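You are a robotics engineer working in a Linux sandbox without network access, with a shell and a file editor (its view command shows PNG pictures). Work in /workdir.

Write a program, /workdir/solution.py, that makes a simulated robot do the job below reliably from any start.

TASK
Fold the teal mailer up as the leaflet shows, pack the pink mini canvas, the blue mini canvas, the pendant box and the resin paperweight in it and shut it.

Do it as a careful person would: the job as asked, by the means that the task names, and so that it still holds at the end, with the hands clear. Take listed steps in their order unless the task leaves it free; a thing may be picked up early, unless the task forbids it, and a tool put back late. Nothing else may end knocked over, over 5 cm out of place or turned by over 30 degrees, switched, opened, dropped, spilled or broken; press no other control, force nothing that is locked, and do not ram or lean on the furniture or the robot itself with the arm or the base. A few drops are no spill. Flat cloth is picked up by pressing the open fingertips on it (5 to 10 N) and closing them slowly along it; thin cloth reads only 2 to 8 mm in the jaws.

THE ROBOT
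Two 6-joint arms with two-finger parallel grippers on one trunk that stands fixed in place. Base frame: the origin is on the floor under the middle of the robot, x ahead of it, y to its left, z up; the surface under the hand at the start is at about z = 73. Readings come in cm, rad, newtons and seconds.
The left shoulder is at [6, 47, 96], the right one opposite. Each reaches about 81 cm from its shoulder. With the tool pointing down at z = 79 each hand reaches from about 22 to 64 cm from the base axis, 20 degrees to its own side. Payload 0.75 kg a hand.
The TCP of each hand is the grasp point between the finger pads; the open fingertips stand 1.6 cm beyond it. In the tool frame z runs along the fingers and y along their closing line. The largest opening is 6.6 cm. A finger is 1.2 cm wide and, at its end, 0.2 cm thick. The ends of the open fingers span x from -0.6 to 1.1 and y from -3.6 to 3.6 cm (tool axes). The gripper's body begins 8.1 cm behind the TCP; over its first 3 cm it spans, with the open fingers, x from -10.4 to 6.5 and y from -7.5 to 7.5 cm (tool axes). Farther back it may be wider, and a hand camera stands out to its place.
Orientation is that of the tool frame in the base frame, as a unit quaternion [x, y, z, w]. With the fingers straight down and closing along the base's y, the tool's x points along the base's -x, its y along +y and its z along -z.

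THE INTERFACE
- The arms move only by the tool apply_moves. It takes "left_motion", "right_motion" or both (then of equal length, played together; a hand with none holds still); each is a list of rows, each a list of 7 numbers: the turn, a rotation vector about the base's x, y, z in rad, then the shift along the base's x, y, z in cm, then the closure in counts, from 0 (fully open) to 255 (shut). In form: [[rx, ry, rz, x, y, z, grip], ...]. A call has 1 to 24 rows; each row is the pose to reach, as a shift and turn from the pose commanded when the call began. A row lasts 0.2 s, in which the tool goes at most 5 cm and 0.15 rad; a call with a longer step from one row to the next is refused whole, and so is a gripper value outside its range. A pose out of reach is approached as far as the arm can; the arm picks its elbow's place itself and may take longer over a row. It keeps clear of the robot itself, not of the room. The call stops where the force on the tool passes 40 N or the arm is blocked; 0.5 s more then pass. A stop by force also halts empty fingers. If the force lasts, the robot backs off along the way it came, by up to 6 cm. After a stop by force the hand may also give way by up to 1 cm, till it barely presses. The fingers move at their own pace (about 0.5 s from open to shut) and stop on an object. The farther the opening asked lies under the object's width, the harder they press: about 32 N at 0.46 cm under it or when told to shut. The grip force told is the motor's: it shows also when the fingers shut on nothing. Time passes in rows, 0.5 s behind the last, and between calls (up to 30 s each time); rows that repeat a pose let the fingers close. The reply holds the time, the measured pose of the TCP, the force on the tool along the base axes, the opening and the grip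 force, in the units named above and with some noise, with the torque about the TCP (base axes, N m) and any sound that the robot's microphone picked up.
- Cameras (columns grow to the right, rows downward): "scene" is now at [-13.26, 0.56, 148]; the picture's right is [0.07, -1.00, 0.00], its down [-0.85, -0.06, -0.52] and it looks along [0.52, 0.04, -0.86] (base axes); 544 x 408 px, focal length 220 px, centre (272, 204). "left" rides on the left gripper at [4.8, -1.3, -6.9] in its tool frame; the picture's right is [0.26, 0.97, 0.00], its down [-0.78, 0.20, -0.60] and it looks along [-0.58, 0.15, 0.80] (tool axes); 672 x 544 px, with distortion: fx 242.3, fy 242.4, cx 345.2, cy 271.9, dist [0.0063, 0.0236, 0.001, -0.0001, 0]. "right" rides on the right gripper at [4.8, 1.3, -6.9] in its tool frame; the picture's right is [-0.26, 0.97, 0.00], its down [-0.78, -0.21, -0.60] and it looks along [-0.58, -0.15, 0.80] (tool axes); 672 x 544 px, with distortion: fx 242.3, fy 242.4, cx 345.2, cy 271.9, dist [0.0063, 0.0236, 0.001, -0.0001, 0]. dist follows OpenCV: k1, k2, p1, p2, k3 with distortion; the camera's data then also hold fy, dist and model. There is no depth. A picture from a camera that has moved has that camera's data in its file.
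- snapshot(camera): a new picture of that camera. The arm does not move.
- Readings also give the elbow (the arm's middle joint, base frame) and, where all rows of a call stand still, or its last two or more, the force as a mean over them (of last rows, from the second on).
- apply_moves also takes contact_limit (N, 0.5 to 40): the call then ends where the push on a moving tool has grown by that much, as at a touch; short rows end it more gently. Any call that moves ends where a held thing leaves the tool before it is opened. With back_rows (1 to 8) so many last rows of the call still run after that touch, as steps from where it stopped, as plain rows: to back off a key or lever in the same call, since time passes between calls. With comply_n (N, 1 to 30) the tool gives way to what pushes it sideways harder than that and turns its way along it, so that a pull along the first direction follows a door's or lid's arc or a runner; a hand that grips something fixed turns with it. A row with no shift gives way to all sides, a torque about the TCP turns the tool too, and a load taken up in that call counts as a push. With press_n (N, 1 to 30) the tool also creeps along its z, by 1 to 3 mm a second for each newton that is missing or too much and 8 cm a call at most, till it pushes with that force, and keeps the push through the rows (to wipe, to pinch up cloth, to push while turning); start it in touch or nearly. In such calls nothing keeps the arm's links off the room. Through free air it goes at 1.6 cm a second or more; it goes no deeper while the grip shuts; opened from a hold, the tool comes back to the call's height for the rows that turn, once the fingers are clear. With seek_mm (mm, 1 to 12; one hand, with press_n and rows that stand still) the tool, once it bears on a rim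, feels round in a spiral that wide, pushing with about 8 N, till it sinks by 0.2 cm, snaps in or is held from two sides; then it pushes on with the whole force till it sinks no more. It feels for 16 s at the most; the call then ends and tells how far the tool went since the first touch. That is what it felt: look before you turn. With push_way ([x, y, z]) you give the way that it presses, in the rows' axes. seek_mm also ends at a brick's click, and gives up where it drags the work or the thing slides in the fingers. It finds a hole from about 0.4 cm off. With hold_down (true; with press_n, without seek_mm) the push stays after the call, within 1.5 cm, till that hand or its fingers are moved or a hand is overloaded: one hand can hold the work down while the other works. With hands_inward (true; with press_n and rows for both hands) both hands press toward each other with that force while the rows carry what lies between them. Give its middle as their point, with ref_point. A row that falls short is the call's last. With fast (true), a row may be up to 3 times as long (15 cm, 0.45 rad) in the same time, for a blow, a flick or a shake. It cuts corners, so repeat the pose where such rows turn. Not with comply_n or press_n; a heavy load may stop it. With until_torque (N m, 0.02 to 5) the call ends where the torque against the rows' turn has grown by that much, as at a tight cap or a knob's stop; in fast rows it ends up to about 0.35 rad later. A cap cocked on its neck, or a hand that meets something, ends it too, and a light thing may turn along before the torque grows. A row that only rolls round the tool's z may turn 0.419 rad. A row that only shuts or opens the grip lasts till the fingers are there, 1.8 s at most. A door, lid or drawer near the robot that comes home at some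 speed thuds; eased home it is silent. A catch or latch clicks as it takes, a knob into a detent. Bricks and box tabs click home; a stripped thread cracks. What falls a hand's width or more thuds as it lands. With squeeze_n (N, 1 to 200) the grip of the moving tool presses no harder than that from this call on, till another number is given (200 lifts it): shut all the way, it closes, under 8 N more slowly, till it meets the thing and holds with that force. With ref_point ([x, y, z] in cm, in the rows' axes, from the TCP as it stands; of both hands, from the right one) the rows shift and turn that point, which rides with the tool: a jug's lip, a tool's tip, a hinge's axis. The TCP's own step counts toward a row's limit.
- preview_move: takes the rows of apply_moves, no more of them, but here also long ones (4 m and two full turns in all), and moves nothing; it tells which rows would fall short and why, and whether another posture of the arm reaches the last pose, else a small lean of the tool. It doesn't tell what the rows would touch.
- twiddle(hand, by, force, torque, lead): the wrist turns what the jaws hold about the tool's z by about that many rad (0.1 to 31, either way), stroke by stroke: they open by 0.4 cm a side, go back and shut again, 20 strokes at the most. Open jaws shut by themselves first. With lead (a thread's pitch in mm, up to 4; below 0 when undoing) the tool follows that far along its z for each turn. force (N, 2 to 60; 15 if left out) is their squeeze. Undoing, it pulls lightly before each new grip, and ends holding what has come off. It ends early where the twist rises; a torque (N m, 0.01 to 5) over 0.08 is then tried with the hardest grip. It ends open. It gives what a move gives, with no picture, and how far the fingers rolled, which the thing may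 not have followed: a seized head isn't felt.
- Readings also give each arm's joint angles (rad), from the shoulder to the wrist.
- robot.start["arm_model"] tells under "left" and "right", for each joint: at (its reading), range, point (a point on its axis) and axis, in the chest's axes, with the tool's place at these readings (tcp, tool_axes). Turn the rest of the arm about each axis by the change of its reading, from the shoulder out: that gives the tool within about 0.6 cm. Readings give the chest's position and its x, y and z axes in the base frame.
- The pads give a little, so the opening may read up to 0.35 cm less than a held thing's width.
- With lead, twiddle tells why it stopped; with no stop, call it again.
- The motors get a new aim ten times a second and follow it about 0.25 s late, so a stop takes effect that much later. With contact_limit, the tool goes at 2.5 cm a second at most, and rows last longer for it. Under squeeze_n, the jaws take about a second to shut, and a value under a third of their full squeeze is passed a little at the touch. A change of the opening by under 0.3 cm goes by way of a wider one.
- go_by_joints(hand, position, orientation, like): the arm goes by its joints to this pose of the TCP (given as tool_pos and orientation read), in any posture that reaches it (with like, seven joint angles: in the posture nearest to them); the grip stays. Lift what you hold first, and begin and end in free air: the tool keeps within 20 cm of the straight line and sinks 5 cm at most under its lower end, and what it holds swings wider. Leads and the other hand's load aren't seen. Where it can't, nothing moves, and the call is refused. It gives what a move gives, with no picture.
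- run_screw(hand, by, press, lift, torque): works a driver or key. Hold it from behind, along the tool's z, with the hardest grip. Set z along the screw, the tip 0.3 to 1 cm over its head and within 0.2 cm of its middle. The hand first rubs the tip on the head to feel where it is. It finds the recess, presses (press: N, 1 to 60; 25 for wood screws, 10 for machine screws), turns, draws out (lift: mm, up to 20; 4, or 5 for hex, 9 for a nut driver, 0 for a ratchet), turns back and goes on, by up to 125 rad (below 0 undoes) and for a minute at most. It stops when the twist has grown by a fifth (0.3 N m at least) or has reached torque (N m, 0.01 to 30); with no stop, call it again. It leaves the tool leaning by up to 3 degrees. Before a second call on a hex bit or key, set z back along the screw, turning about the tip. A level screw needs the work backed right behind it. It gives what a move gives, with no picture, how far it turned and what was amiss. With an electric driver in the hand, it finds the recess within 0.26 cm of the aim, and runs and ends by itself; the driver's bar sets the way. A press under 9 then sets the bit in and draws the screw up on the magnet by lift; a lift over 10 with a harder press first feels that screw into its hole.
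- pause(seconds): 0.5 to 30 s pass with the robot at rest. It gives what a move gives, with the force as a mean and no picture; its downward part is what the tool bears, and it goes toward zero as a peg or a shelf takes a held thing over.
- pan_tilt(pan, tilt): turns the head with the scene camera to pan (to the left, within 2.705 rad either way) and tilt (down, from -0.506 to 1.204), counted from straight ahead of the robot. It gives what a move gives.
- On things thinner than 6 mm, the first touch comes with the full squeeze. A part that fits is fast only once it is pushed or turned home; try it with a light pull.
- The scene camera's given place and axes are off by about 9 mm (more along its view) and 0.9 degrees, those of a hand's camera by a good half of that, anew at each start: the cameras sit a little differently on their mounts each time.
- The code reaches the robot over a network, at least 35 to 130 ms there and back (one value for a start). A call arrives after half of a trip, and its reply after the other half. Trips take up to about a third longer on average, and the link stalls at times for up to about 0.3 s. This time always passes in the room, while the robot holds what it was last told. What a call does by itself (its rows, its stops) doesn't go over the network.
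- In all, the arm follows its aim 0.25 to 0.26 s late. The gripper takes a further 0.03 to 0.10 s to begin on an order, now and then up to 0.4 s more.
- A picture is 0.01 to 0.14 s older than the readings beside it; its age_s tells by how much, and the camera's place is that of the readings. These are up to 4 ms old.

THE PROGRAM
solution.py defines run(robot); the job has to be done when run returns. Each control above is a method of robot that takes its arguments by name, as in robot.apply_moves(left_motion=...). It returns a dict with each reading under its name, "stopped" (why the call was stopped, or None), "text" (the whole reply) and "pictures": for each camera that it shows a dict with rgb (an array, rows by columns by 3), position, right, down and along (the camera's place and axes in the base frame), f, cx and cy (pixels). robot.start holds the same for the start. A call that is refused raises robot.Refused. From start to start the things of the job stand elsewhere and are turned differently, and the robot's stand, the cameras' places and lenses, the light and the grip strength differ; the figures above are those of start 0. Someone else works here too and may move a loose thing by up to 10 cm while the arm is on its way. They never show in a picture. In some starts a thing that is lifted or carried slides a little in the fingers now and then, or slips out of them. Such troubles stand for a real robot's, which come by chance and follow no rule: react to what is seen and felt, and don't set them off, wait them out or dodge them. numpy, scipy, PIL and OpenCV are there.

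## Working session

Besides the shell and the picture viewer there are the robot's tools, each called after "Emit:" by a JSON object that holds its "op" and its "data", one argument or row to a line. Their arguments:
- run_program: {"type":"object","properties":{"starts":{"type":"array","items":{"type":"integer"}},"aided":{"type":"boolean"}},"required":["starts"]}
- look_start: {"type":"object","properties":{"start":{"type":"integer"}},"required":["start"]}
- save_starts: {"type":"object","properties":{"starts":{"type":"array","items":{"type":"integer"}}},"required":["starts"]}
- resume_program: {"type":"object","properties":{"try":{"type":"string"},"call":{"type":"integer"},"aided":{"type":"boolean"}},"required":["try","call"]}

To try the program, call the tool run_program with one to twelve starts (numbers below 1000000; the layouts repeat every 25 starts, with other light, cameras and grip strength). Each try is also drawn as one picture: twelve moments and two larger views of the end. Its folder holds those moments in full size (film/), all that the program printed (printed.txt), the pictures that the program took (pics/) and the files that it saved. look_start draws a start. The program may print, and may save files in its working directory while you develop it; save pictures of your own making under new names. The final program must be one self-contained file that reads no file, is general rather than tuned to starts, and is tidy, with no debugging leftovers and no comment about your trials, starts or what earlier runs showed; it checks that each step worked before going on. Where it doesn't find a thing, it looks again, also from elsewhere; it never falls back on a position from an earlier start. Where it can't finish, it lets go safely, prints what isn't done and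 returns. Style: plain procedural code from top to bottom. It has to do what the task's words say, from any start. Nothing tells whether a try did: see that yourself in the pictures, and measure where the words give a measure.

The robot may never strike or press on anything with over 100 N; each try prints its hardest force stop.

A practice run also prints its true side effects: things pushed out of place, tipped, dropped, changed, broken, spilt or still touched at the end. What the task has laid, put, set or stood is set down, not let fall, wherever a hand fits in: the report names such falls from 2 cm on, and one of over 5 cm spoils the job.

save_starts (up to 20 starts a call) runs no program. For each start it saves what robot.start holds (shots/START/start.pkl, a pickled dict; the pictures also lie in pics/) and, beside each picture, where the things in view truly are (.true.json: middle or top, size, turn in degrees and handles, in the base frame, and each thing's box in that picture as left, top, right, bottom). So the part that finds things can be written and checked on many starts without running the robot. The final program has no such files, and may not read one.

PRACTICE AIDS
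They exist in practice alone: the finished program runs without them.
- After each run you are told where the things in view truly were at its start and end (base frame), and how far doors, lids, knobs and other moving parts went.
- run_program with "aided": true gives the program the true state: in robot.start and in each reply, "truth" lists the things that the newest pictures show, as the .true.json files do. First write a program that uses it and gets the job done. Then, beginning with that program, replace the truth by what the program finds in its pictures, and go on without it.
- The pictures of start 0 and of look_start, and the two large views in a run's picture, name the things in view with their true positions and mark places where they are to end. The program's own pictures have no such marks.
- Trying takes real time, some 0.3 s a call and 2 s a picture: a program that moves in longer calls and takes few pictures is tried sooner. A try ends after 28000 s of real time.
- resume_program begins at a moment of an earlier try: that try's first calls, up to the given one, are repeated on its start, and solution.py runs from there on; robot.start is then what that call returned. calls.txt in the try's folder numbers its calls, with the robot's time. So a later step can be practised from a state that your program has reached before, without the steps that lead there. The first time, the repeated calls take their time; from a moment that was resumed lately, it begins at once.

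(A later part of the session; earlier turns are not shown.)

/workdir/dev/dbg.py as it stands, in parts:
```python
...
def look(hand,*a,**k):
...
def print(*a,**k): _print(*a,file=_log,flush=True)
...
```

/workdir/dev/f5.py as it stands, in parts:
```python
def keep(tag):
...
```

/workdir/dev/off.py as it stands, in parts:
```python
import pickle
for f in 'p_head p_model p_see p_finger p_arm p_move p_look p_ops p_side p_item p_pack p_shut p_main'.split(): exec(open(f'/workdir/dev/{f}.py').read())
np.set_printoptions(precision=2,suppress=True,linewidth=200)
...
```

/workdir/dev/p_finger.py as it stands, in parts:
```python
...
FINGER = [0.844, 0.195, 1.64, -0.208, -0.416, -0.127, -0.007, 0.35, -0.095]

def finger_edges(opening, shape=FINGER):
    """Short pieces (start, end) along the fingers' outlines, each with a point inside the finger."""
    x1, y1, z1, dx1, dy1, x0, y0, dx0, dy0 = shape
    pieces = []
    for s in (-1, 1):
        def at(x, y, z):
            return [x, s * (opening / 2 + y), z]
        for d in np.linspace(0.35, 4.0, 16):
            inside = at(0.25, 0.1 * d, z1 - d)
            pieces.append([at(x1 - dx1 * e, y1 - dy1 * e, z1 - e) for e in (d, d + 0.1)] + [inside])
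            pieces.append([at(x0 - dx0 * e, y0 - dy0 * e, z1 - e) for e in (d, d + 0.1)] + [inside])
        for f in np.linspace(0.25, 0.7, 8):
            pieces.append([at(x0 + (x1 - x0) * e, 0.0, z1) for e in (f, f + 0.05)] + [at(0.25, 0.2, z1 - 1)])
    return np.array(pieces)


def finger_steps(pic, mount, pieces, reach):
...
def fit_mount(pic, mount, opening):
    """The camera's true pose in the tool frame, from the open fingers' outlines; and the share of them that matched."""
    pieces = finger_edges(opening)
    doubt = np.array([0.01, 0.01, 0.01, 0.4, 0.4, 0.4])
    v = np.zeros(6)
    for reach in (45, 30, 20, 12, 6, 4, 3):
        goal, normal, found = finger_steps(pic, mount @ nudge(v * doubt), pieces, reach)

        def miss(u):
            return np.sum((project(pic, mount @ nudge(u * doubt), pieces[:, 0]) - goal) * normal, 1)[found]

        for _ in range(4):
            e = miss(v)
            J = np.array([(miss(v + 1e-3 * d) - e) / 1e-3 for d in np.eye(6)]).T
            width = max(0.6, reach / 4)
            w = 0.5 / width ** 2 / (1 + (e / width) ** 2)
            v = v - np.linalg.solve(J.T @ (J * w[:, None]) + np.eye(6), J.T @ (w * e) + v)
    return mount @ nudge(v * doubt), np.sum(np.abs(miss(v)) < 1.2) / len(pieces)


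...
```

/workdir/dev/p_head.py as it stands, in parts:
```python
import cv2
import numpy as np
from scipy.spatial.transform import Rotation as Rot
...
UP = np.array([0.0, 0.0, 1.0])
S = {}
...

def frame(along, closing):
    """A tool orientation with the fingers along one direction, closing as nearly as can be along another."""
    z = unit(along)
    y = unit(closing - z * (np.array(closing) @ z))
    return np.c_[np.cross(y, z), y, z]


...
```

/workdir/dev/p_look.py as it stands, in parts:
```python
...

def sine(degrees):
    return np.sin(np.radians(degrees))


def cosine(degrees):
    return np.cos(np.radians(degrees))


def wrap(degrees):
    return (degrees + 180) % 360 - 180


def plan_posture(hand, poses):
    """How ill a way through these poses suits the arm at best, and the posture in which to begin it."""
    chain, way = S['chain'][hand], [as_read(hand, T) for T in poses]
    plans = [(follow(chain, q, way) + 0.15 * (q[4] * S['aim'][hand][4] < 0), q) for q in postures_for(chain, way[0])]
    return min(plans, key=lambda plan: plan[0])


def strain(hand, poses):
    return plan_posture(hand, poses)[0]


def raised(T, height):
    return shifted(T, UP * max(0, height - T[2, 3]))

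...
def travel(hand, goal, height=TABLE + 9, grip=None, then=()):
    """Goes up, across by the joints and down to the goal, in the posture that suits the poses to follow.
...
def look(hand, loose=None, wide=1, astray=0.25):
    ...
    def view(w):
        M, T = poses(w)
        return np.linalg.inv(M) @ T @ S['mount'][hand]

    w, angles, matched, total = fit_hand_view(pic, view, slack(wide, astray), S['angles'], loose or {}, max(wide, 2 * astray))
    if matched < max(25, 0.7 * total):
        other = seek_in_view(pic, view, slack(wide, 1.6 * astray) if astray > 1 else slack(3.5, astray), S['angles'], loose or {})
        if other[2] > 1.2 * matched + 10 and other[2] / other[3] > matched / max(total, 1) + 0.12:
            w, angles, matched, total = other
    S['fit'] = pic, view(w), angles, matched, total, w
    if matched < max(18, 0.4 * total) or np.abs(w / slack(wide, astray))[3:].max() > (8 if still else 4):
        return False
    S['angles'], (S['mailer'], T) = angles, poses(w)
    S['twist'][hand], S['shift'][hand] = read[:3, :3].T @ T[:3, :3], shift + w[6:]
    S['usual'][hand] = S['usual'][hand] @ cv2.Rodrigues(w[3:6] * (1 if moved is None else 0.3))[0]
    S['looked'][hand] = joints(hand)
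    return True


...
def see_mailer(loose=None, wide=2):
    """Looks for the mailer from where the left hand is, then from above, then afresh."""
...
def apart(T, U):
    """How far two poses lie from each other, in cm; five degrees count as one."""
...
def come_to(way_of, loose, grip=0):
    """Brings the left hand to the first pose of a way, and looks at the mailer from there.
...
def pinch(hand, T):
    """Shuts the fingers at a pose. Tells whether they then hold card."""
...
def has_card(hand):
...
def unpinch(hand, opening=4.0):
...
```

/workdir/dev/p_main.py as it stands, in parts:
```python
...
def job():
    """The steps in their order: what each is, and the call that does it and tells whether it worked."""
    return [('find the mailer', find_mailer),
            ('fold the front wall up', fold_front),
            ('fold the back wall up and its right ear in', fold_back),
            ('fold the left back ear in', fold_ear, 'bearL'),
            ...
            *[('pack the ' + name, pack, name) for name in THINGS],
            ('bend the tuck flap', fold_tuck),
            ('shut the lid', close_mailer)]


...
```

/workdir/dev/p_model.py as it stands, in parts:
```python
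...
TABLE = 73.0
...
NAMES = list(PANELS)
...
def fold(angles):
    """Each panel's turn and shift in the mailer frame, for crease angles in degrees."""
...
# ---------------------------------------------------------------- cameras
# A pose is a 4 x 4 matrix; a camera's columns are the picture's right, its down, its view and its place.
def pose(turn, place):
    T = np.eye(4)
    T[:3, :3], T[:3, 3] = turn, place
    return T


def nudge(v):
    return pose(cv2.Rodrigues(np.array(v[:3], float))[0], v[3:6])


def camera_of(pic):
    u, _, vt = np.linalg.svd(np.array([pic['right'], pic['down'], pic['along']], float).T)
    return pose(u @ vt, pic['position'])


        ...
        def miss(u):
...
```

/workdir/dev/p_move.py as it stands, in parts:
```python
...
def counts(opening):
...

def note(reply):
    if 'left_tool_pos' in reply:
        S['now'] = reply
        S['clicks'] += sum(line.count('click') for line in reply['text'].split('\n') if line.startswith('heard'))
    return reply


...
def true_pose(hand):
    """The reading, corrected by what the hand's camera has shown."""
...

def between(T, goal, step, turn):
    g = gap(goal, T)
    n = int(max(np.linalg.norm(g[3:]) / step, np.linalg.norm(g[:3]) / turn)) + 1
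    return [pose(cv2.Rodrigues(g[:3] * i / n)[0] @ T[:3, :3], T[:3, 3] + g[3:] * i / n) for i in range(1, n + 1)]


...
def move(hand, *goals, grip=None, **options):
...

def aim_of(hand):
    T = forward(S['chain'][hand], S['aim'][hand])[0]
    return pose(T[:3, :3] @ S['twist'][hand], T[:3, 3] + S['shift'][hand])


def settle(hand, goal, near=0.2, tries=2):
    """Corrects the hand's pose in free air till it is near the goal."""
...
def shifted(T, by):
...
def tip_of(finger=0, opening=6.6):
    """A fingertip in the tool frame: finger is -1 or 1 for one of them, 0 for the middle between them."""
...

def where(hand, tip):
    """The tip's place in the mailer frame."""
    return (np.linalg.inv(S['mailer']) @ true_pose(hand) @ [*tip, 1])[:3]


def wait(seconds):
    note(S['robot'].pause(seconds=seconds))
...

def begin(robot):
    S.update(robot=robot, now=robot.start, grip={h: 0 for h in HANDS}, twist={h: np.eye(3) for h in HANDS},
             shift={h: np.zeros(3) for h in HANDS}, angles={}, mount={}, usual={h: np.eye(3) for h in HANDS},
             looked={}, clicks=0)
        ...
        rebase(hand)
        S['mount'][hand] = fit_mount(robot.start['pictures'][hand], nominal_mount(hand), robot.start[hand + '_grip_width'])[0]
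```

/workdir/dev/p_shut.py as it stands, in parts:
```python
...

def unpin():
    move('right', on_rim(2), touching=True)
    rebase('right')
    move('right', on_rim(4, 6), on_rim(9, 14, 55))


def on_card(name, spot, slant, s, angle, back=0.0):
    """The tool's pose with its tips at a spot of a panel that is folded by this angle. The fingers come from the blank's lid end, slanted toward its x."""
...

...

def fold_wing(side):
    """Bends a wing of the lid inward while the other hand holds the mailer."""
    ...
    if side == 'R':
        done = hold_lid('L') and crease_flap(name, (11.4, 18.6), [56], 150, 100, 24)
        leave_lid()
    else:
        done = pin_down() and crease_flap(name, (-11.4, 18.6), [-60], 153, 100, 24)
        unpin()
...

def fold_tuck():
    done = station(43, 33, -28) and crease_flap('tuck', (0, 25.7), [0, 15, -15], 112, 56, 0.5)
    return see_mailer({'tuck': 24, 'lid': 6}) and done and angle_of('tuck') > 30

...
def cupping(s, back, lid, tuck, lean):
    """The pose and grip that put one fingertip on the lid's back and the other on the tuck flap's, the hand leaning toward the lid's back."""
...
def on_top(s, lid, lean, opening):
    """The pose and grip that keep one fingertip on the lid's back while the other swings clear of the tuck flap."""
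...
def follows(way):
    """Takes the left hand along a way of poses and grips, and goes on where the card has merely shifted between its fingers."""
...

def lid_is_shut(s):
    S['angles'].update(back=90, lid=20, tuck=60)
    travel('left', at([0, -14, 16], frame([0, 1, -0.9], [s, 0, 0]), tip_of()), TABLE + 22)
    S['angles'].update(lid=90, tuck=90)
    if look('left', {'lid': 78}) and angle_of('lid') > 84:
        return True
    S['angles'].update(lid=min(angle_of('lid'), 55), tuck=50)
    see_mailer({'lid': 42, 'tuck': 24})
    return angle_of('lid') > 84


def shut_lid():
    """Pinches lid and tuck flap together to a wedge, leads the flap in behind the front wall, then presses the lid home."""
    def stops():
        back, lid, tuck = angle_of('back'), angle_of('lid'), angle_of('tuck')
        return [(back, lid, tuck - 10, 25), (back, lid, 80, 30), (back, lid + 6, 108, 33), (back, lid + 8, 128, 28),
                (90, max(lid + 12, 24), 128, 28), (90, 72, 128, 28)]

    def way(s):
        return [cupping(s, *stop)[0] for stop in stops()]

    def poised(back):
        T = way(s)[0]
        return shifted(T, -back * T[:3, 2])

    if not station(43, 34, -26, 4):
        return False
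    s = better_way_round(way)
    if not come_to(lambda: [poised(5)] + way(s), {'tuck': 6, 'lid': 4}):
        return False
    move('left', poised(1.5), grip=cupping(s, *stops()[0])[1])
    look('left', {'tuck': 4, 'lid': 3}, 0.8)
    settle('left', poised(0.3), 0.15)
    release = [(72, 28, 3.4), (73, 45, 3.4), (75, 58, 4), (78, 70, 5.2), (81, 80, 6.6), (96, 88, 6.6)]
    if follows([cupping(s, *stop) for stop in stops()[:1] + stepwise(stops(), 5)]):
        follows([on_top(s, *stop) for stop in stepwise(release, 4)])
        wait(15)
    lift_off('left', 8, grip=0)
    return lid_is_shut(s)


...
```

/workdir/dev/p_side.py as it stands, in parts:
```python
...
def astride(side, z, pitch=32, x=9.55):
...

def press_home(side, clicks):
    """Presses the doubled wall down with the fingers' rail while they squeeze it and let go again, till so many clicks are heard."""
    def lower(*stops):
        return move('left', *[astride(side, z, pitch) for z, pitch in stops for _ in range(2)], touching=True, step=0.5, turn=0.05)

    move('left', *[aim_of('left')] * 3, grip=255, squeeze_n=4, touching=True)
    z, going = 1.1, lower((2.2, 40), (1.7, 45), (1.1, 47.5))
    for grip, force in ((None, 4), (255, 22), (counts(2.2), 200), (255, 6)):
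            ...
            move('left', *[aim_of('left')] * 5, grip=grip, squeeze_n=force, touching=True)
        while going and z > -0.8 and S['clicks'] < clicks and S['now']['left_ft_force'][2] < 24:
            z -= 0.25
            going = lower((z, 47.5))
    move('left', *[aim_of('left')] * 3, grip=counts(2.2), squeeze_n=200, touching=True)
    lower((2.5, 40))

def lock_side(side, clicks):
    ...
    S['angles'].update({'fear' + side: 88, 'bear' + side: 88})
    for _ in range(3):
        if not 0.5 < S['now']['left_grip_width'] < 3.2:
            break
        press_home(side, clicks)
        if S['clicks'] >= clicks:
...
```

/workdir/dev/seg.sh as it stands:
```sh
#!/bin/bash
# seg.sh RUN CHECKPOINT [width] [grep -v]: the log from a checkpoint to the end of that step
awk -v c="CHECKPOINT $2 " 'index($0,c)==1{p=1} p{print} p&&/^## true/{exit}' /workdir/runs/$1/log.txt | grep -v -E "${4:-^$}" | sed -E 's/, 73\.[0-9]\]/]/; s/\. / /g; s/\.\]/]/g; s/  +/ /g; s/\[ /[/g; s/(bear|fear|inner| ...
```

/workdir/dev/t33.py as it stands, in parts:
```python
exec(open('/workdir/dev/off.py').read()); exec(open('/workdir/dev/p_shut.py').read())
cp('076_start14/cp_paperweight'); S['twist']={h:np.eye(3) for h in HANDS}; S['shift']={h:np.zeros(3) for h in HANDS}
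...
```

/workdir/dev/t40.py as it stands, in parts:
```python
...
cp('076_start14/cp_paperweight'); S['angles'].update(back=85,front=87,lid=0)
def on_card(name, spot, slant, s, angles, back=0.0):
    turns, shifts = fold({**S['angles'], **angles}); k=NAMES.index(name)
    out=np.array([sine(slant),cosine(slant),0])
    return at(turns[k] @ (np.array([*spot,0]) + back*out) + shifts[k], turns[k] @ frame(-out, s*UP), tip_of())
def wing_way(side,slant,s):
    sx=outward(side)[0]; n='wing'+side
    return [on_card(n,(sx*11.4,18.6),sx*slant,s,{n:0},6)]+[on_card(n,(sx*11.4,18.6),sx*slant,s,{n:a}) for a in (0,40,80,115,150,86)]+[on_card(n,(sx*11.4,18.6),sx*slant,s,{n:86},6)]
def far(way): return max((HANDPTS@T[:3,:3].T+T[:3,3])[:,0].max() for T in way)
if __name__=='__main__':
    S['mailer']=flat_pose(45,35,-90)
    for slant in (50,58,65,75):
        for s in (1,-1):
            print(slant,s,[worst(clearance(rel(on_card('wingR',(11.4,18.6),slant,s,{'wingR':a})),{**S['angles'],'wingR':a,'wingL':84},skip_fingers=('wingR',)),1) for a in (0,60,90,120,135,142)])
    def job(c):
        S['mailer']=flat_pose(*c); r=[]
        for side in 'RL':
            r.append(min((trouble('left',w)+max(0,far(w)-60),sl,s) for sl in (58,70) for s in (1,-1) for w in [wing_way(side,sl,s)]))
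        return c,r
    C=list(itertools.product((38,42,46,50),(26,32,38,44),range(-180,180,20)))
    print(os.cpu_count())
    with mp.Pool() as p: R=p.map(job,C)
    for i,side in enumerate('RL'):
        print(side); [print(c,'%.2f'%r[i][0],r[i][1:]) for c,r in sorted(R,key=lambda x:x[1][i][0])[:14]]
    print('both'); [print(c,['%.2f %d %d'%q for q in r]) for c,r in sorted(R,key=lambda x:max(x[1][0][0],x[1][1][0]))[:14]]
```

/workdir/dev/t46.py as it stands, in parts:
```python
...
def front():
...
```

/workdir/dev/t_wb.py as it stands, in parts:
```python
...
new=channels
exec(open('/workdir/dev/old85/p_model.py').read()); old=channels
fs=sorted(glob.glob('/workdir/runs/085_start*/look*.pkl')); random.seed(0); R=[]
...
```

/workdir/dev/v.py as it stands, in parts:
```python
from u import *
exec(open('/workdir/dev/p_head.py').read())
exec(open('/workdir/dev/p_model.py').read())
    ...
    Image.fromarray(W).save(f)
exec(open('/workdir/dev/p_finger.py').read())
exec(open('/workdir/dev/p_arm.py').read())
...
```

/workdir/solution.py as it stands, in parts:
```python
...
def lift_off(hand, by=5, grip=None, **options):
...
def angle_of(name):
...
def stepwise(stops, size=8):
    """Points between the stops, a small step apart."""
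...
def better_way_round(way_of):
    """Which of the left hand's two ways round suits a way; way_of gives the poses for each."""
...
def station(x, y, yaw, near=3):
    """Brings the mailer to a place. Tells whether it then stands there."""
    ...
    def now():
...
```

```bash
cd /workdir; F='s/<lock_side//; s/<close_side//; s/(bear|fear|outer)L[0-9]+ ?//g'; dev/seg.sh 087_start31 close_side_R0 190 "settle" | sed -E "$F" | sed -n '11,32p'; dev/seg.sh 087_start48 close_side_R0 190 "settle" | sed -E "$F" | sed -n '11,30p'
```

```text
330 look42 r ok 200/263 err [-0.24 -0.04] -0.2 back75 lid1(-0) tw[-2.9 2.1 3.5] sh[1.4 0.2 1.4] 0.2s
 331 t641 hold_lid r [-9.4 9.3 11.6] e0.9 F[-4 -14 6] w6.61 | [40.6, 28.6] y90 t0 bearR82 fearR75 outerR26
 333 t644 pinch<hold_lid r [-8.7 9.1 12.5] e0.3 F[5 13 -1] w0.19 | [40.2, 28.7] y91 t0 bearR82 fearR75 outerR26
< 333 hold_lid_L -> True t644 wall1054 M[40.36 28.56] 90 
 334 t645 lean_lid r [-8.4 6 12.8] e0.8 F[-10 -14 8] w0.19 | [40.0, 29.1] y91 t1 bearR82 fearR75 lid5 outerR26
335 look43 l ok 82/188 err [-0.07 -0.59] -0.2 back84 lid4(5) outerR29(26) tw[1.3 -0.5 1 ] sh[0 0 -0] 1.1s
> 335 lock_side_R 2
 336 t648 stand_side l [23.9 3.2 1.9] e0.3 F[4 2 4] w0.00 | [40.0, 29.1] y91 t1 lid5 outerR26
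 337 t651 stand_side l [16.8 4.3 8 ] e0.4 F[-10 -2 4] w4.45 | [40.0, 28.8] y92 t0 bearR86 fearR82 innerR5 lid5 outerR64 topR6
 338 t653 stand_side l [10.2 4.4 5.7] e0.4 F[-8 1 9] w4.52 | [40.0, 28.8] y92 t0 back87 bearR90 fearR94 innerR12 lid5 outerR90 topR62
 339 t655 roll_side l [9.3 4.3 5.4] e0.6 F[-5 1 12] w2.81 | [40.1, 28.8] y92 t0 back87 bearR90 fearR99 innerR14 lid5 outerR90 topR79
 340 t656 roll_side l [9.2 4.3 5.3] e1.0 F[-6 0 5] w2.39 | [40.1, 28.8] y92 t0 back87 bearR90 fearR97 innerR37 lid5 outerR90 topR74
 341 t659 roll_side l [8.9 4.5 1.4] e0.4 F[-12 1 6] w2.70 | [40.1, 28.8] y92 t0 back87 bearR89 fearR89 innerR83 lid5 outerR89 topR79
 342 t660 roll_side l [9.6 4.5 1.3] e0.3 F[13 -6 -7] w2.70 | [40.0, 28.9] y92 t0 back87 bearR89 fearR89 innerR90 lid5 outerR89 topR79
 343 t662 roll_side l [9.8 4.5 1.4] e0.4 F[13 -4 -1] w0.84 | [40.1, 28.9] y92 t0 back87 bearR90 fearR90 innerR111 lid5 outerR90 topR69
 344 t663 press_home l [9.8 4.5 1.4] e0.4 F[10 -4 -0] w0.91 | [40.1, 28.9] y92 t0 back87 bearR90 fearR90 innerR111 lid5 outerR90 topR69
 345 t666 lower<press_home l [9.7 4.3 1.8] e0.4 F[-13 2 9] w0.95 | [40.3, 28.9] y92 t0 back86 bearR90 fearR90 innerR108 lid5 outerR90 topR72
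 346 t667 lower<press_home l [9.7 4.3 1.8] e0.6 F[-20 2 17] w0.99 | [40.3, 28.9] y92 t0 back86 bearR90 fearR90 innerR108 lid5 outerR90 topR72
 347 t668 lower<press_home l [9.7 4.2 1.8] e0.8 F[-19 3 21] w0.95 | [40.3, 28.9] y92 t0 back86 bearR90 fearR90 innerR107 lid5 outerR90 topR73
 348 t669 lower<press_home l [9.7 3.9 1.5] e1.0 F[-6 1 18] w0.99 | [40.3, 28.8] y92 t0 back86 bearR90 fearR90 innerR107 lid5 outerR90 topR73
 349 t670 lower<press_home l [9.7 3.9 1.5] e1.2 F[-10 2 22] w0.95 | [40.3, 28.8] y92 t0 back86 bearR90 fearR90 innerR107 lid5 outerR90 topR73
 350 t671 lower<press_home l [9.8 3.9 1.4] e1.3 F[-11 2 24] w0.95 | [40.3, 28.8] y92 t0 back86 bearR90 fearR90 innerR107 lid5 outerR90 topR73
257 look34 r ok 218/278 err [-0.36 0.16] -0.8 back73 lid0(-0) tw[-4.5 1.8 5.2] sh[2.3 -0.4 1.6] 0.2s
 258 t567 hold_lid r [-9.4 9.5 12 ] e0.5 F[-5 -15 6] w6.60 | [40.7, 28.3] y92 t0 bearR79 fearR70 outerR25
 261 t570 pinch<hold_lid r [-8.8 9.4 12.3] e0.1 F[8 17 -3] w0.20 | [40.6, 28.3] y92 t0 bearR79 fearR70 outerR25
< 261 hold_lid_L -> True t570 wall982 M[40.34 28.46] 91 
 262 t572 lean_lid r [-8.8 5.8 12.6] e0.3 F[-12 -18 6] w0.20 | [40.4, 28.8] y93 t2 bearR79 fearR70 lid4 outerR25 wingL2
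263 look35 l ok 99/191 err [-0.13 -0.33] -0.2 back85 lid2(5) outerR30(25) tw[0.5 -1.1 1 ] sh[0 -0 -0.1] 1.2s
> 263 lock_side_R 2
 264 t575 stand_side l [23.9 3.3 2.4] e0.3 F[1 0 4] w0.00 | [40.5, 28.9] y92 t2 lid5 outerR25 wingL2
 265 t578 stand_side l [16.9 4.2 7.7] e0.4 F[-11 -2 2] w4.48 | [40.5, 28.6] y93 t1 bearR86 fearR80 innerR5 lid4 outerR62 topR6 wingL2
 266 t580 stand_side l [10.2 4.3 5.5] e0.4 F[-11 2 11] w4.54 | [40.7, 28.4] y94 t0 back86 bearR90 fearR98 innerR11 lid5 outerR90 topR61
 267 t582 roll_side l [9.4 4.3 5.5] e0.6 F[-10 4 20] w2.86 | [40.7, 28.4] y94 t0 back86 bearR91 fearR100 innerR27 lid5 outerR90 topR66
 268 t583 roll_side l [9.1 3.9 5.5] e1.4 F[-7 -0 6] w2.54 | [40.7, 28.4] y94 t0 back86 bearR89 fearR93 innerR48 lid5 outerR88 topR60
 269 t586 roll_side l [8.8 4 1.7] e0.8 F[-10 3 17] w2.89 | [40.6, 28.5] y93 t0 back86 bearR90 fearR89 innerR110 lid4 outerR89 topR47
 270 t587 roll_side l [9 4.2 1.6] e0.9 F[11 -11 0] w2.84 | [40.4, 28.6] y93 t0 back86 bearR89 fearR89 innerR110 lid4 outerR89 topR48
 271 t590 roll_side l [9.8 4.1 1.5] e0.7 F[5 -3 -0] w0.88 | [40.5, 28.6] y93 t0 back86 bearR90 fearR90 innerR123 lid5 outerR90 topR56
 272 t591 press_home l [9.8 4.1 1.5] e0.6 F[6 -3 0] w1.04 | [40.4, 28.6] y93 t0 back86 bearR90 fearR90 innerR121 lid5 outerR90 topR56
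 273 t593 lower<press_home l [9.8 4.2 1.9] e0.6 F[-18 3 17] w0.98 | [40.4, 28.7] y94 t1 back86 bearR90 fearR90 innerR120 lid4 outerR90 topR58
 274 t594 lower<press_home l [9.8 4.1 1.9] e0.8 F[-7 0 23] w0.98 | [40.5, 28.6] y94 t1 back86 bearR90 fearR90 innerR120 lid4 outerR90 topR59
 275 t596 lower<press_home l [9.8 4.1 1.9] e1.0 F[-12 2 29] w0.98 | [40.5, 28.6] y94 t1 back86 bearR90 fearR90 innerR119 lid4 outerR90 topR59
 276 t597 press_home l [9.8 4.1 1.9] e1.0 F[-20 5 28] w0.84 | [40.6, 28.6] y94 t0 back86 bearR90 fearR90 innerR120 lid4 outerR90 topR60
```

```bash
cd /workdir/dev; python3 - <<'E'
def sub(f,*pairs):
    s=open(f).read()
    for a,b in pairs:
        assert a in s,(f,a)
        s=s.replace(a,b)
    open(f,'w').write(s)
sub('p_side.py',
("def press_home(side, clicks):","def press_home(side, clicks, pitch, most):"),
("        return move('left', *[astride(side, z, pitch) for z, pitch in stops for _ in range(2)], touching=True, step=0.5, turn=0.05)",
 "        return move('left', *[astride(side, z + 0.15 * (pitch - 47.5), p) for z, p in stops for _ in range(2)], touching=True, step=0.5, turn=0.05)"),
("lower((2.2, 40), (1.7, 45), (1.1, 47.5))","lower((2.2, pitch - 7.5), (1.7, pitch - 2.5), (1.1, pitch))"),
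("while going and z > -0.8 and S['clicks'] < clicks and S['now']['left_ft_force'][2] < 24:","while going and z > -1.1 and S['clicks'] < clicks and S['now']['left_ft_force'][2] < most:"),
("going = lower((z, 47.5))","going = lower((z, pitch))"),
("    lower((2.5, 40))","    lower((2.5, pitch - 7.5))"),
("""    for _ in range(3):
        if not 0.5 < S['now']['left_grip_width'] < 3.2:
            break
        press_home(side, clicks)""","""    for pitch, most in ((47.5, 24), (43.5, 29), (50.5, 29)):
        if not 0.5 < S['now']['left_grip_width'] < 3.2:
            break
        press_home(side, clicks, pitch, most)"""),
('''"""Presses the doubled wall down with the fingers' rail while they squeeze it and let go again, till so many clicks are heard."""''',
 '''"""Presses the doubled wall down with the fingers' rail while they squeeze it and let go again, till so many clicks are heard.
    The hand is pitched by so many degrees and presses with so many newtons at most."""'''))
sub('p_look.py',("    S['fit'] = pic, view(w), angles, matched, total, w\n",""))
sub('p_head.py',("import cv2\n",'''"""Folds a cardboard mailer from its flat blank, packs four small things in it and shuts it.

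The left hand does the folding, and slides the mailer by its front wall to wherever a fold suits the arm; the right hand steadies it.
A model of the blank is fitted to the cameras' pictures before each grasp, and each step is checked and tried again if need be.
Lengths are in cm; angles are in degrees, but for the arms' joints and rotation vectors.
"""
import cv2
'''),("S = {}\n","S = {}  # What is known just now: the last readings, the hands' aims and corrections, the mailer's pose and its crease angles.\n"),
('''def frame(along''','''def sine(degrees):
    return np.sin(np.radians(degrees))


def cosine(degrees):
    return np.cos(np.radians(degrees))


def wrap(degrees):
    return (degrees + 180) % 360 - 180


def pose(turn, place):
    """A pose is a 4 x 4 matrix."""
    T = np.eye(4)
    T[:3, :3], T[:3, 3] = turn, place
    return T


def nudge(v):
    """The pose for a rotation vector and a shift."""
    return pose(cv2.Rodrigues(np.array(v[:3], float))[0], v[3:6])


def frame(along'''))
sub('p_look.py',('''def sine(degrees):
    return np.sin(np.radians(degrees))


def cosine(degrees):
    return np.cos(np.radians(degrees))


def wrap(degrees):
    return (degrees + 180) % 360 - 180


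''',''))
sub('p_model.py',('''# A pose is a 4 x 4 matrix; a camera's columns are the picture's right, its down, its view and its place.
def pose(turn, place):
    T = np.eye(4)
    T[:3, :3], T[:3, 3] = turn, place
    return T


def nudge(v):
    return pose(cv2.Rodrigues(np.array(v[:3], float))[0], v[3:6])


def camera_of(pic):
''','''def camera_of(pic):
    """A camera's pose; its columns are the picture's right, its down, its view and its place."""
'''))
sub('p_finger.py',("def finger_edges(opening, shape=FINGER):","def finger_edges(opening):"),("dx0, dy0 = shape","dx0, dy0 = FINGER"),
("""    for s in (-1, 1):
        def at(x, y, z):
            return [x, s * (opening / 2 + y), z]
        for d in np.linspace(0.35, 4.0, 16):
            inside = at(0.25, 0.1 * d, z1 - d)
            pieces.append([at(x1 - dx1 * e, y1 - dy1 * e, z1 - e) for e in (d, d + 0.1)] + [inside])
            pieces.append([at(x0 - dx0 * e, y0 - dy0 * e, z1 - e) for e in (d, d + 0.1)] + [inside])
        for f in np.linspace(0.25, 0.7, 8):
            pieces.append([at(x0 + (x1 - x0) * e, 0.0, z1) for e in (f, f + 0.05)] + [at(0.25, 0.2, z1 - 1)])
    return np.array(pieces)
""","""    for d in np.linspace(0.35, 4.0, 16):
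        inside = (0.25, 0.1 * d, z1 - d)
        pieces.append([(x1 - dx1 * e, y1 - dy1 * e, z1 - e) for e in (d, d + 0.1)] + [inside])
        pieces.append([(x0 - dx0 * e, y0 - dy0 * e, z1 - e) for e in (d, d + 0.1)] + [inside])
    for f in np.linspace(0.25, 0.7, 8):
        pieces.append([(x0 + (x1 - x0) * e, 0.0, z1) for e in (f, f + 0.05)] + [(0.25, 0.2, z1 - 1)])
    finger = np.array(pieces) + (0, opening / 2, 0)
    return np.r_[finger * (1, -1, 1), finger]
"""),
("from the open fingers' outlines; and the share of them that matched.","from the open fingers' outlines."),
("    return mount @ nudge(v * doubt), np.sum(np.abs(miss(v)) < 1.2) / len(pieces)","    return mount @ nudge(v * doubt)"))
sub('p_move.py',("robot.start[hand + '_grip_width'])[0]","robot.start[hand + '_grip_width'])"),
('''def where(hand, tip):
    """The tip's place in the mailer frame."""
    return (np.linalg.inv(S['mailer']) @ true_pose(hand) @ [*tip, 1])[:3]


''',''),
("def begin(robot):\n",'def begin(robot):\n    """Sets up the arms\' models and finds how the cameras sit on the hands."""\n'),
("def note(reply):\n",'def note(reply):\n    """Keeps a reply\'s readings and counts the clicks heard."""\n'),
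("def between(T, goal, step, turn):\n",'def between(T, goal, step, turn):\n    """Poses from T to the goal, at most this step and turn apart."""\n'),
("def aim_of(hand):\n",'def aim_of(hand):\n    """The true pose that the hand is told to keep."""\n'))
s=open('dbg.py').read()
s=s.replace("TR={}\n","TR={}\ndef where(hand, tip): return (np.linalg.inv(S['mailer']) @ true_pose(hand) @ [*tip, 1])[:3]\n",1)
open('dbg.py','w').write(s)

s=open('p_shut.py').read()
a=s.index("def on_card"); b=s.index("def fold_wing")
s=s[:a]+'''def on_card(name, spot, slant, s, angles, back=0.0):
    """The tool's pose with its tips at a spot of a panel, some creases being at other angles than now.
    The fingers come from the blank's lid end, slanted toward its x."""
    turns, shifts = fold({**S['angles'], **angles})
    k, out = NAMES.index(name), np.array([sine(slant), cosine(slant), 0])
    return at(turns[k] @ (np.array([*spot, 0]) + back * out) + shifts[k], turns[k] @ frame(-out, s * UP), tip_of())


def crease_flap(name, spot, slants, crease, peak, rest, seconds):
    """Pinches a flap of the lid, bends a crease to the peak, holds it there and eases it back. Tells whether the flap was held all the way."""
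    def way(s, slant):
        return [on_card(name, spot, slant, s, {}, 6)] + [on_card(name, spot, slant, s, {crease: a}) for a in np.linspace(angle_of(crease), peak, 5)]

    def on(angle, back=0.0):
        return on_card(name, spot, slant, s, {crease: angle}, back)

    s, slant = min([(s, slant) for s in (1, -1) for slant in slants], key=lambda c: strain('left', way(*c)))
    if not come_to(lambda: way(s, slant), {name: 6, 'lid': 4}):
        return False
    start = angle_of(crease)
    move('left', on(start, 4), on(start), grip=counts(4.5))
    held = pinch('left', on(start))
    if held:
        move('left', *[on(a) for a, in stepwise([[start], [peak]])], touching=True, turn=0.09)
        held = has_card('left') and apart(true_pose('left'), on(peak)) < 4
        wait(seconds)
        move('left', *[on(a) for a, in stepwise([[peak], [rest]])], touching=True, turn=0.09)
        S['angles'][crease] = rest
    unpinch('left')
    move('left', on(angle_of(crease), 7))
    return held


'''+s[b:]
s=s.replace("[56], 150, 100, 24)","[56], name, 150, 100, 24)").replace("[-60], 153, 100, 24)","[-60], name, 153, 100, 24)").replace("[0, 15, -15], 112, 56, 0.5)","[0, 15, -15], 'tuck', 112, 56, 0.5)")
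s=s.replace("def fold_tuck():\n",'def fold_tuck():\n    """Bends the tuck flap only so far that it will still spring against the front wall and keep the lid shut."""\n')
a=s.index("def lid_is_shut")
s=s[:a]+'''def lid_is_shut(s):
    """Takes the hand off the lid and looks at it from the front."""
    lift_off('left', 8, grip=0)
    S['angles'].update(back=90, lid=20, tuck=60)
    travel('left', at([0, -14, 16], frame([0, 1, -0.9], [s, 0, 0]), tip_of()), TABLE + 22)
    S['angles'].update(lid=90, tuck=90)
    if look('left', {'lid': 78}) and angle_of('lid') > 84:
        return True
    S['angles'].update(lid=min(angle_of('lid'), 55), tuck=50)
    see_mailer({'lid': 42, 'tuck': 24})
    return angle_of('lid') > 84


def shut_lid():
    """Pinches lid and tuck flap together to a wedge, leads the flap in behind the front wall, then presses the lid home."""
    def stops():
        back, lid, tuck = angle_of('back'), angle_of('lid'), angle_of('tuck')
        return [(back, lid, tuck - 10, 25), (back, lid, 80, 30), (back, lid + 6, 108, 33), (back, lid + 8, 128, 28),
                (90, max(lid + 12, 24), 128, 28), (90, 72, 128, 28)]

    def way(s):
        return [cupping(s, *stop)[0] for stop in stops()]

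    def poised(back):
        T = way(s)[0]
        return shifted(T, -back * T[:3, 2])

    if not station(43, 34, -26, 4):
        return False
    s = better_way_round(way)
    if not come_to(lambda: [poised(5)] + way(s), {'tuck': 6, 'lid': 4}):
        return False
    move('left', poised(1.5), grip=cupping(s, *stops()[0])[1])
    look('left', {'tuck': 4, 'lid': 3}, 0.8)
    settle('left', poised(0.3), 0.15)
    if follows([cupping(s, *stop) for stop in stops()[:1] + stepwise(stops(), 5)]):
        release = [(72, 28, 3.4), (73, 45, 3.4), (75, 58, 4), (78, 70, 5.2), (81, 80, 6.6), (96, 88, 6.6)]
        follows([on_top(s, *stop) for stop in stepwise(release, 4)])
        wait(15)
    return lid_is_shut(s)


def press_lid():
    """Presses down a lid whose tuck flap is already in."""
    s = better_way_round(lambda s: [on_top(s, lid, 88, 6.6)[0] for lid in (50, 96)])
    if travel('left', on_top(s, 50, 88, 6.6)[0], TABLE + 17, grip=0):
        follows([on_top(s, lid, 88, 6.6) for lid in range(50, 97, 2)])
        wait(15)
    return lid_is_shut(s)


def close_mailer():
    """Shuts the lid from wherever it stands. If it hangs half down, its flap has missed, and it is first taken back up."""
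    if angle_of('lid') > 64:
        return press_lid()
    if angle_of('lid') > 40:
        crease_flap('tuck', (-6.3, 25.2), [-60, -75], 'lid', -15, 5, 2)
        see_mailer({'lid': 48, 'tuck': 24})
    return angle_of('lid') <= 40 and (angle_of('tuck') > 36 or fold_tuck()) and shut_lid()
'''
s=s.replace("def unpin():\n",'def unpin():\n    """Takes the right hand off the wall."""\n')
open('p_shut.py','w').write(s)
sub('p_main.py',("            ('bend the tuck flap', fold_tuck),\n",""))
E
cat > mk.sh <<'E'
#!/bin/bash
# mk.sh [X.py] : debug build;  mk.sh final : tidy build
cd /workdir/dev
python3 - "$@" <<'P'
import sys,re
parts='p_head p_model p_see p_finger p_arm p_move p_look p_ops p_side p_item p_pack p_shut p_main'.split()
s='\n\n\n'.join(open(p+'.py').read().strip('\n') for p in parts)+'\n'
if sys.argv[1:]!=['final']:
    k="    if matched < max(18, 0.4 * total)"; assert s.count(k)==1
    s=s.replace(k,"    S['fit'] = pic, view(w), angles, matched, total, w\n"+k)
    for f in ['dbg.py']+sys.argv[1:]: s+=open(f).read()
open('../solution.py','w').write(s)
P
python3 -m py_compile ../solution.py; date
E
./mk.sh final; python3 -m pyflakes ../solution.py 2>&1 | head; wc ../solution.py; python3 - <<'E'
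import ast,re
s=open('/workdir/solution.py').read(); t=ast.parse(s)
names=[n.name for n in t.body if isinstance(n,ast.FunctionDef)]+[x.id for n in t.body if isinstance(n,ast.Assign) for x in ast.walk(n.targets[0]) if isinstance(x,ast.Name)]
print([n for n in names if len(re.findall(r'\b'+n+r'\b',s))<2], max(map(len,s.split('\n'))))
E
cat mock.py | head -60
```

```text
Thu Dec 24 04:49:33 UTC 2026
python3.13: No module named pyflakes
 1883 12191 87638 ../solution.py
['run'] 168
import sys,json,glob,inspect,traceback
exec(open('/workdir/dev/off.py').read())
class Mock:
    class Refused(Exception): pass
    def __init__(s,n):
        s.start=pickle.load(open(f'/workdir/shots/{n}/start.pkl','rb')); s.r={k:v for k,v in s.start.items()}
        s.chain={h:arm_chain(s.start['arm_model'][h],np.array(s.start['chest position'])) for h in HANDS}
        s.q={h:np.array(s.start[h+'_joint angles'])[JOINTS] for h in HANDS}; s.t=0; s.calls=0; s.pics=0; s.grip={h:0 for h in HANDS}; s.bad=[]
        s.cmd={h:forward(s.chain[h],s.q[h])[0] for h in HANDS}
    def reply(s,text=''):
        s.calls+=1; r=dict(s.r); names=[f.function for f in inspect.stack(0)]
        for h in HANDS:
            T=forward(s.chain[h],s.q[h])[0]
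            w=6.6*(1-s.grip[h]/255)
            if s.grip[h]==255: w=THINGS[S['thing']][0] if 'pack' in names and 'station' not in names else 0.85 if h=='left' and 'close_side' in names and 'station' not in names else 0.3
            r.update({h+'_tool_pos':T[:3,3],h+'_orientation':Rot.from_matrix(T[:3,:3]).as_quat(),h+'_joint angles':np.insert(s.q[h],2,0),h+'_grip_width':w,h+'_grip_force':20})
        r.update(left_ft_force=[0,0,0],t=s.t,text=text,stopped=None); return r
    def apply_moves(s,**k):
        text=''
        for h in HANDS:
            rows=k.get(h+'_motion')
            if rows is None: continue
            assert 1<=len(rows)<=24; C0=s.cmd[h]; last=np.zeros(6)
            for row in rows:
                row_=np.array(row[:6]); assert np.linalg.norm(row_[3:]-last[3:])<=5 and np.linalg.norm(gap(nudge(row_),nudge(last))[:3])<=0.15 and 0<=row[6]<=255; last=row_
                s.cmd[h]=pose(cv2.Rodrigues(row_[:3])[0]@C0[:3,:3],C0[:3,3]+row_[3:]); s.q[h],miss=inverse(s.chain[h],s.cmd[h],s.q[h]); s.grip[h]=row[6]
                if miss>0.7: text='out of reach'; s.bad.append((h,round(miss,1),[f.function for f in inspect.stack(0)][2:6]))
            s.t+=0.2*len(rows)+0.5
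            if text: s.cmd[h]=forward(s.chain[h],s.q[h])[0]; S['lead'][h]*=0
        return s.reply(text)
    def go_by_joints(s,hand,position,orientation,like):
        s.q[hand]=np.array(like)[JOINTS]; s.cmd[hand]=forward(s.chain[hand],s.q[hand])[0]; s.t+=8; s.swings=getattr(s,'swings',0)+1; return s.reply()
    def pause(s,seconds): s.t+=seconds; return s.reply()
    def pan_tilt(s,**k): s.t+=1; return s.reply()
    def snapshot(s,camera): s.pics+=1; r=s.reply(); r['pictures']={camera:s.start['pictures'][camera]}; return r
def look(hand,*a,**k): snapshot(hand); S['looked'][hand]=joints(hand); return True
def mailer_in_scene(pic,angles,yaws): return S.get('mailer',S['true0'])
_drag=drag
def drag(spots,shift,turn):
    a=middle_of(S['mailer']); _drag(spots,shift,turn); S['mailer']=ride([a,a+[*shift,turn]])[-1]
_press_home=press_home
def press_home(side,c): _press_home(side,c); S['clicks']+=2
def seen_from_head(): snapshot('scene')
def see_thing(name):
    S['thing']=name; e=S['things'][{'pink canvas':'pink mini canvas','blue canvas':'blue mini canvas','paperweight':'resin paperweight'}.get(name,name)]
    return pose(turn_about(UP,e['yaw']+S['yawoff']),[*e['centre'][:2],e['foot_top_z'][1]]),S['robot'].start['pictures']['scene']
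def look_at_thing(hand,name,near): snapshot(hand); return near
def fit_mount(pic,m,o): return m,1
import os
_pin=pin_down
def pin_down(): _pin(); return True
if os.environ.get('V'):
    def _w(name):
        f=globals()[name]
        def g(*a,**k):
            r=f(*a,**k); M=S.get('mailer',np.eye(4)); print(name,[x for x in a if isinstance(x,(str,int,float))],r if isinstance(r,(bool,np.bool_)) else '',round(S['robot'].t),M[:2,3],round(yaw_of(M))); return r
        globals()[name]=g
    for _n in os.environ['V'].split(): _w(_n)
if os.environ.get('SW'):
    _swing=swing
```

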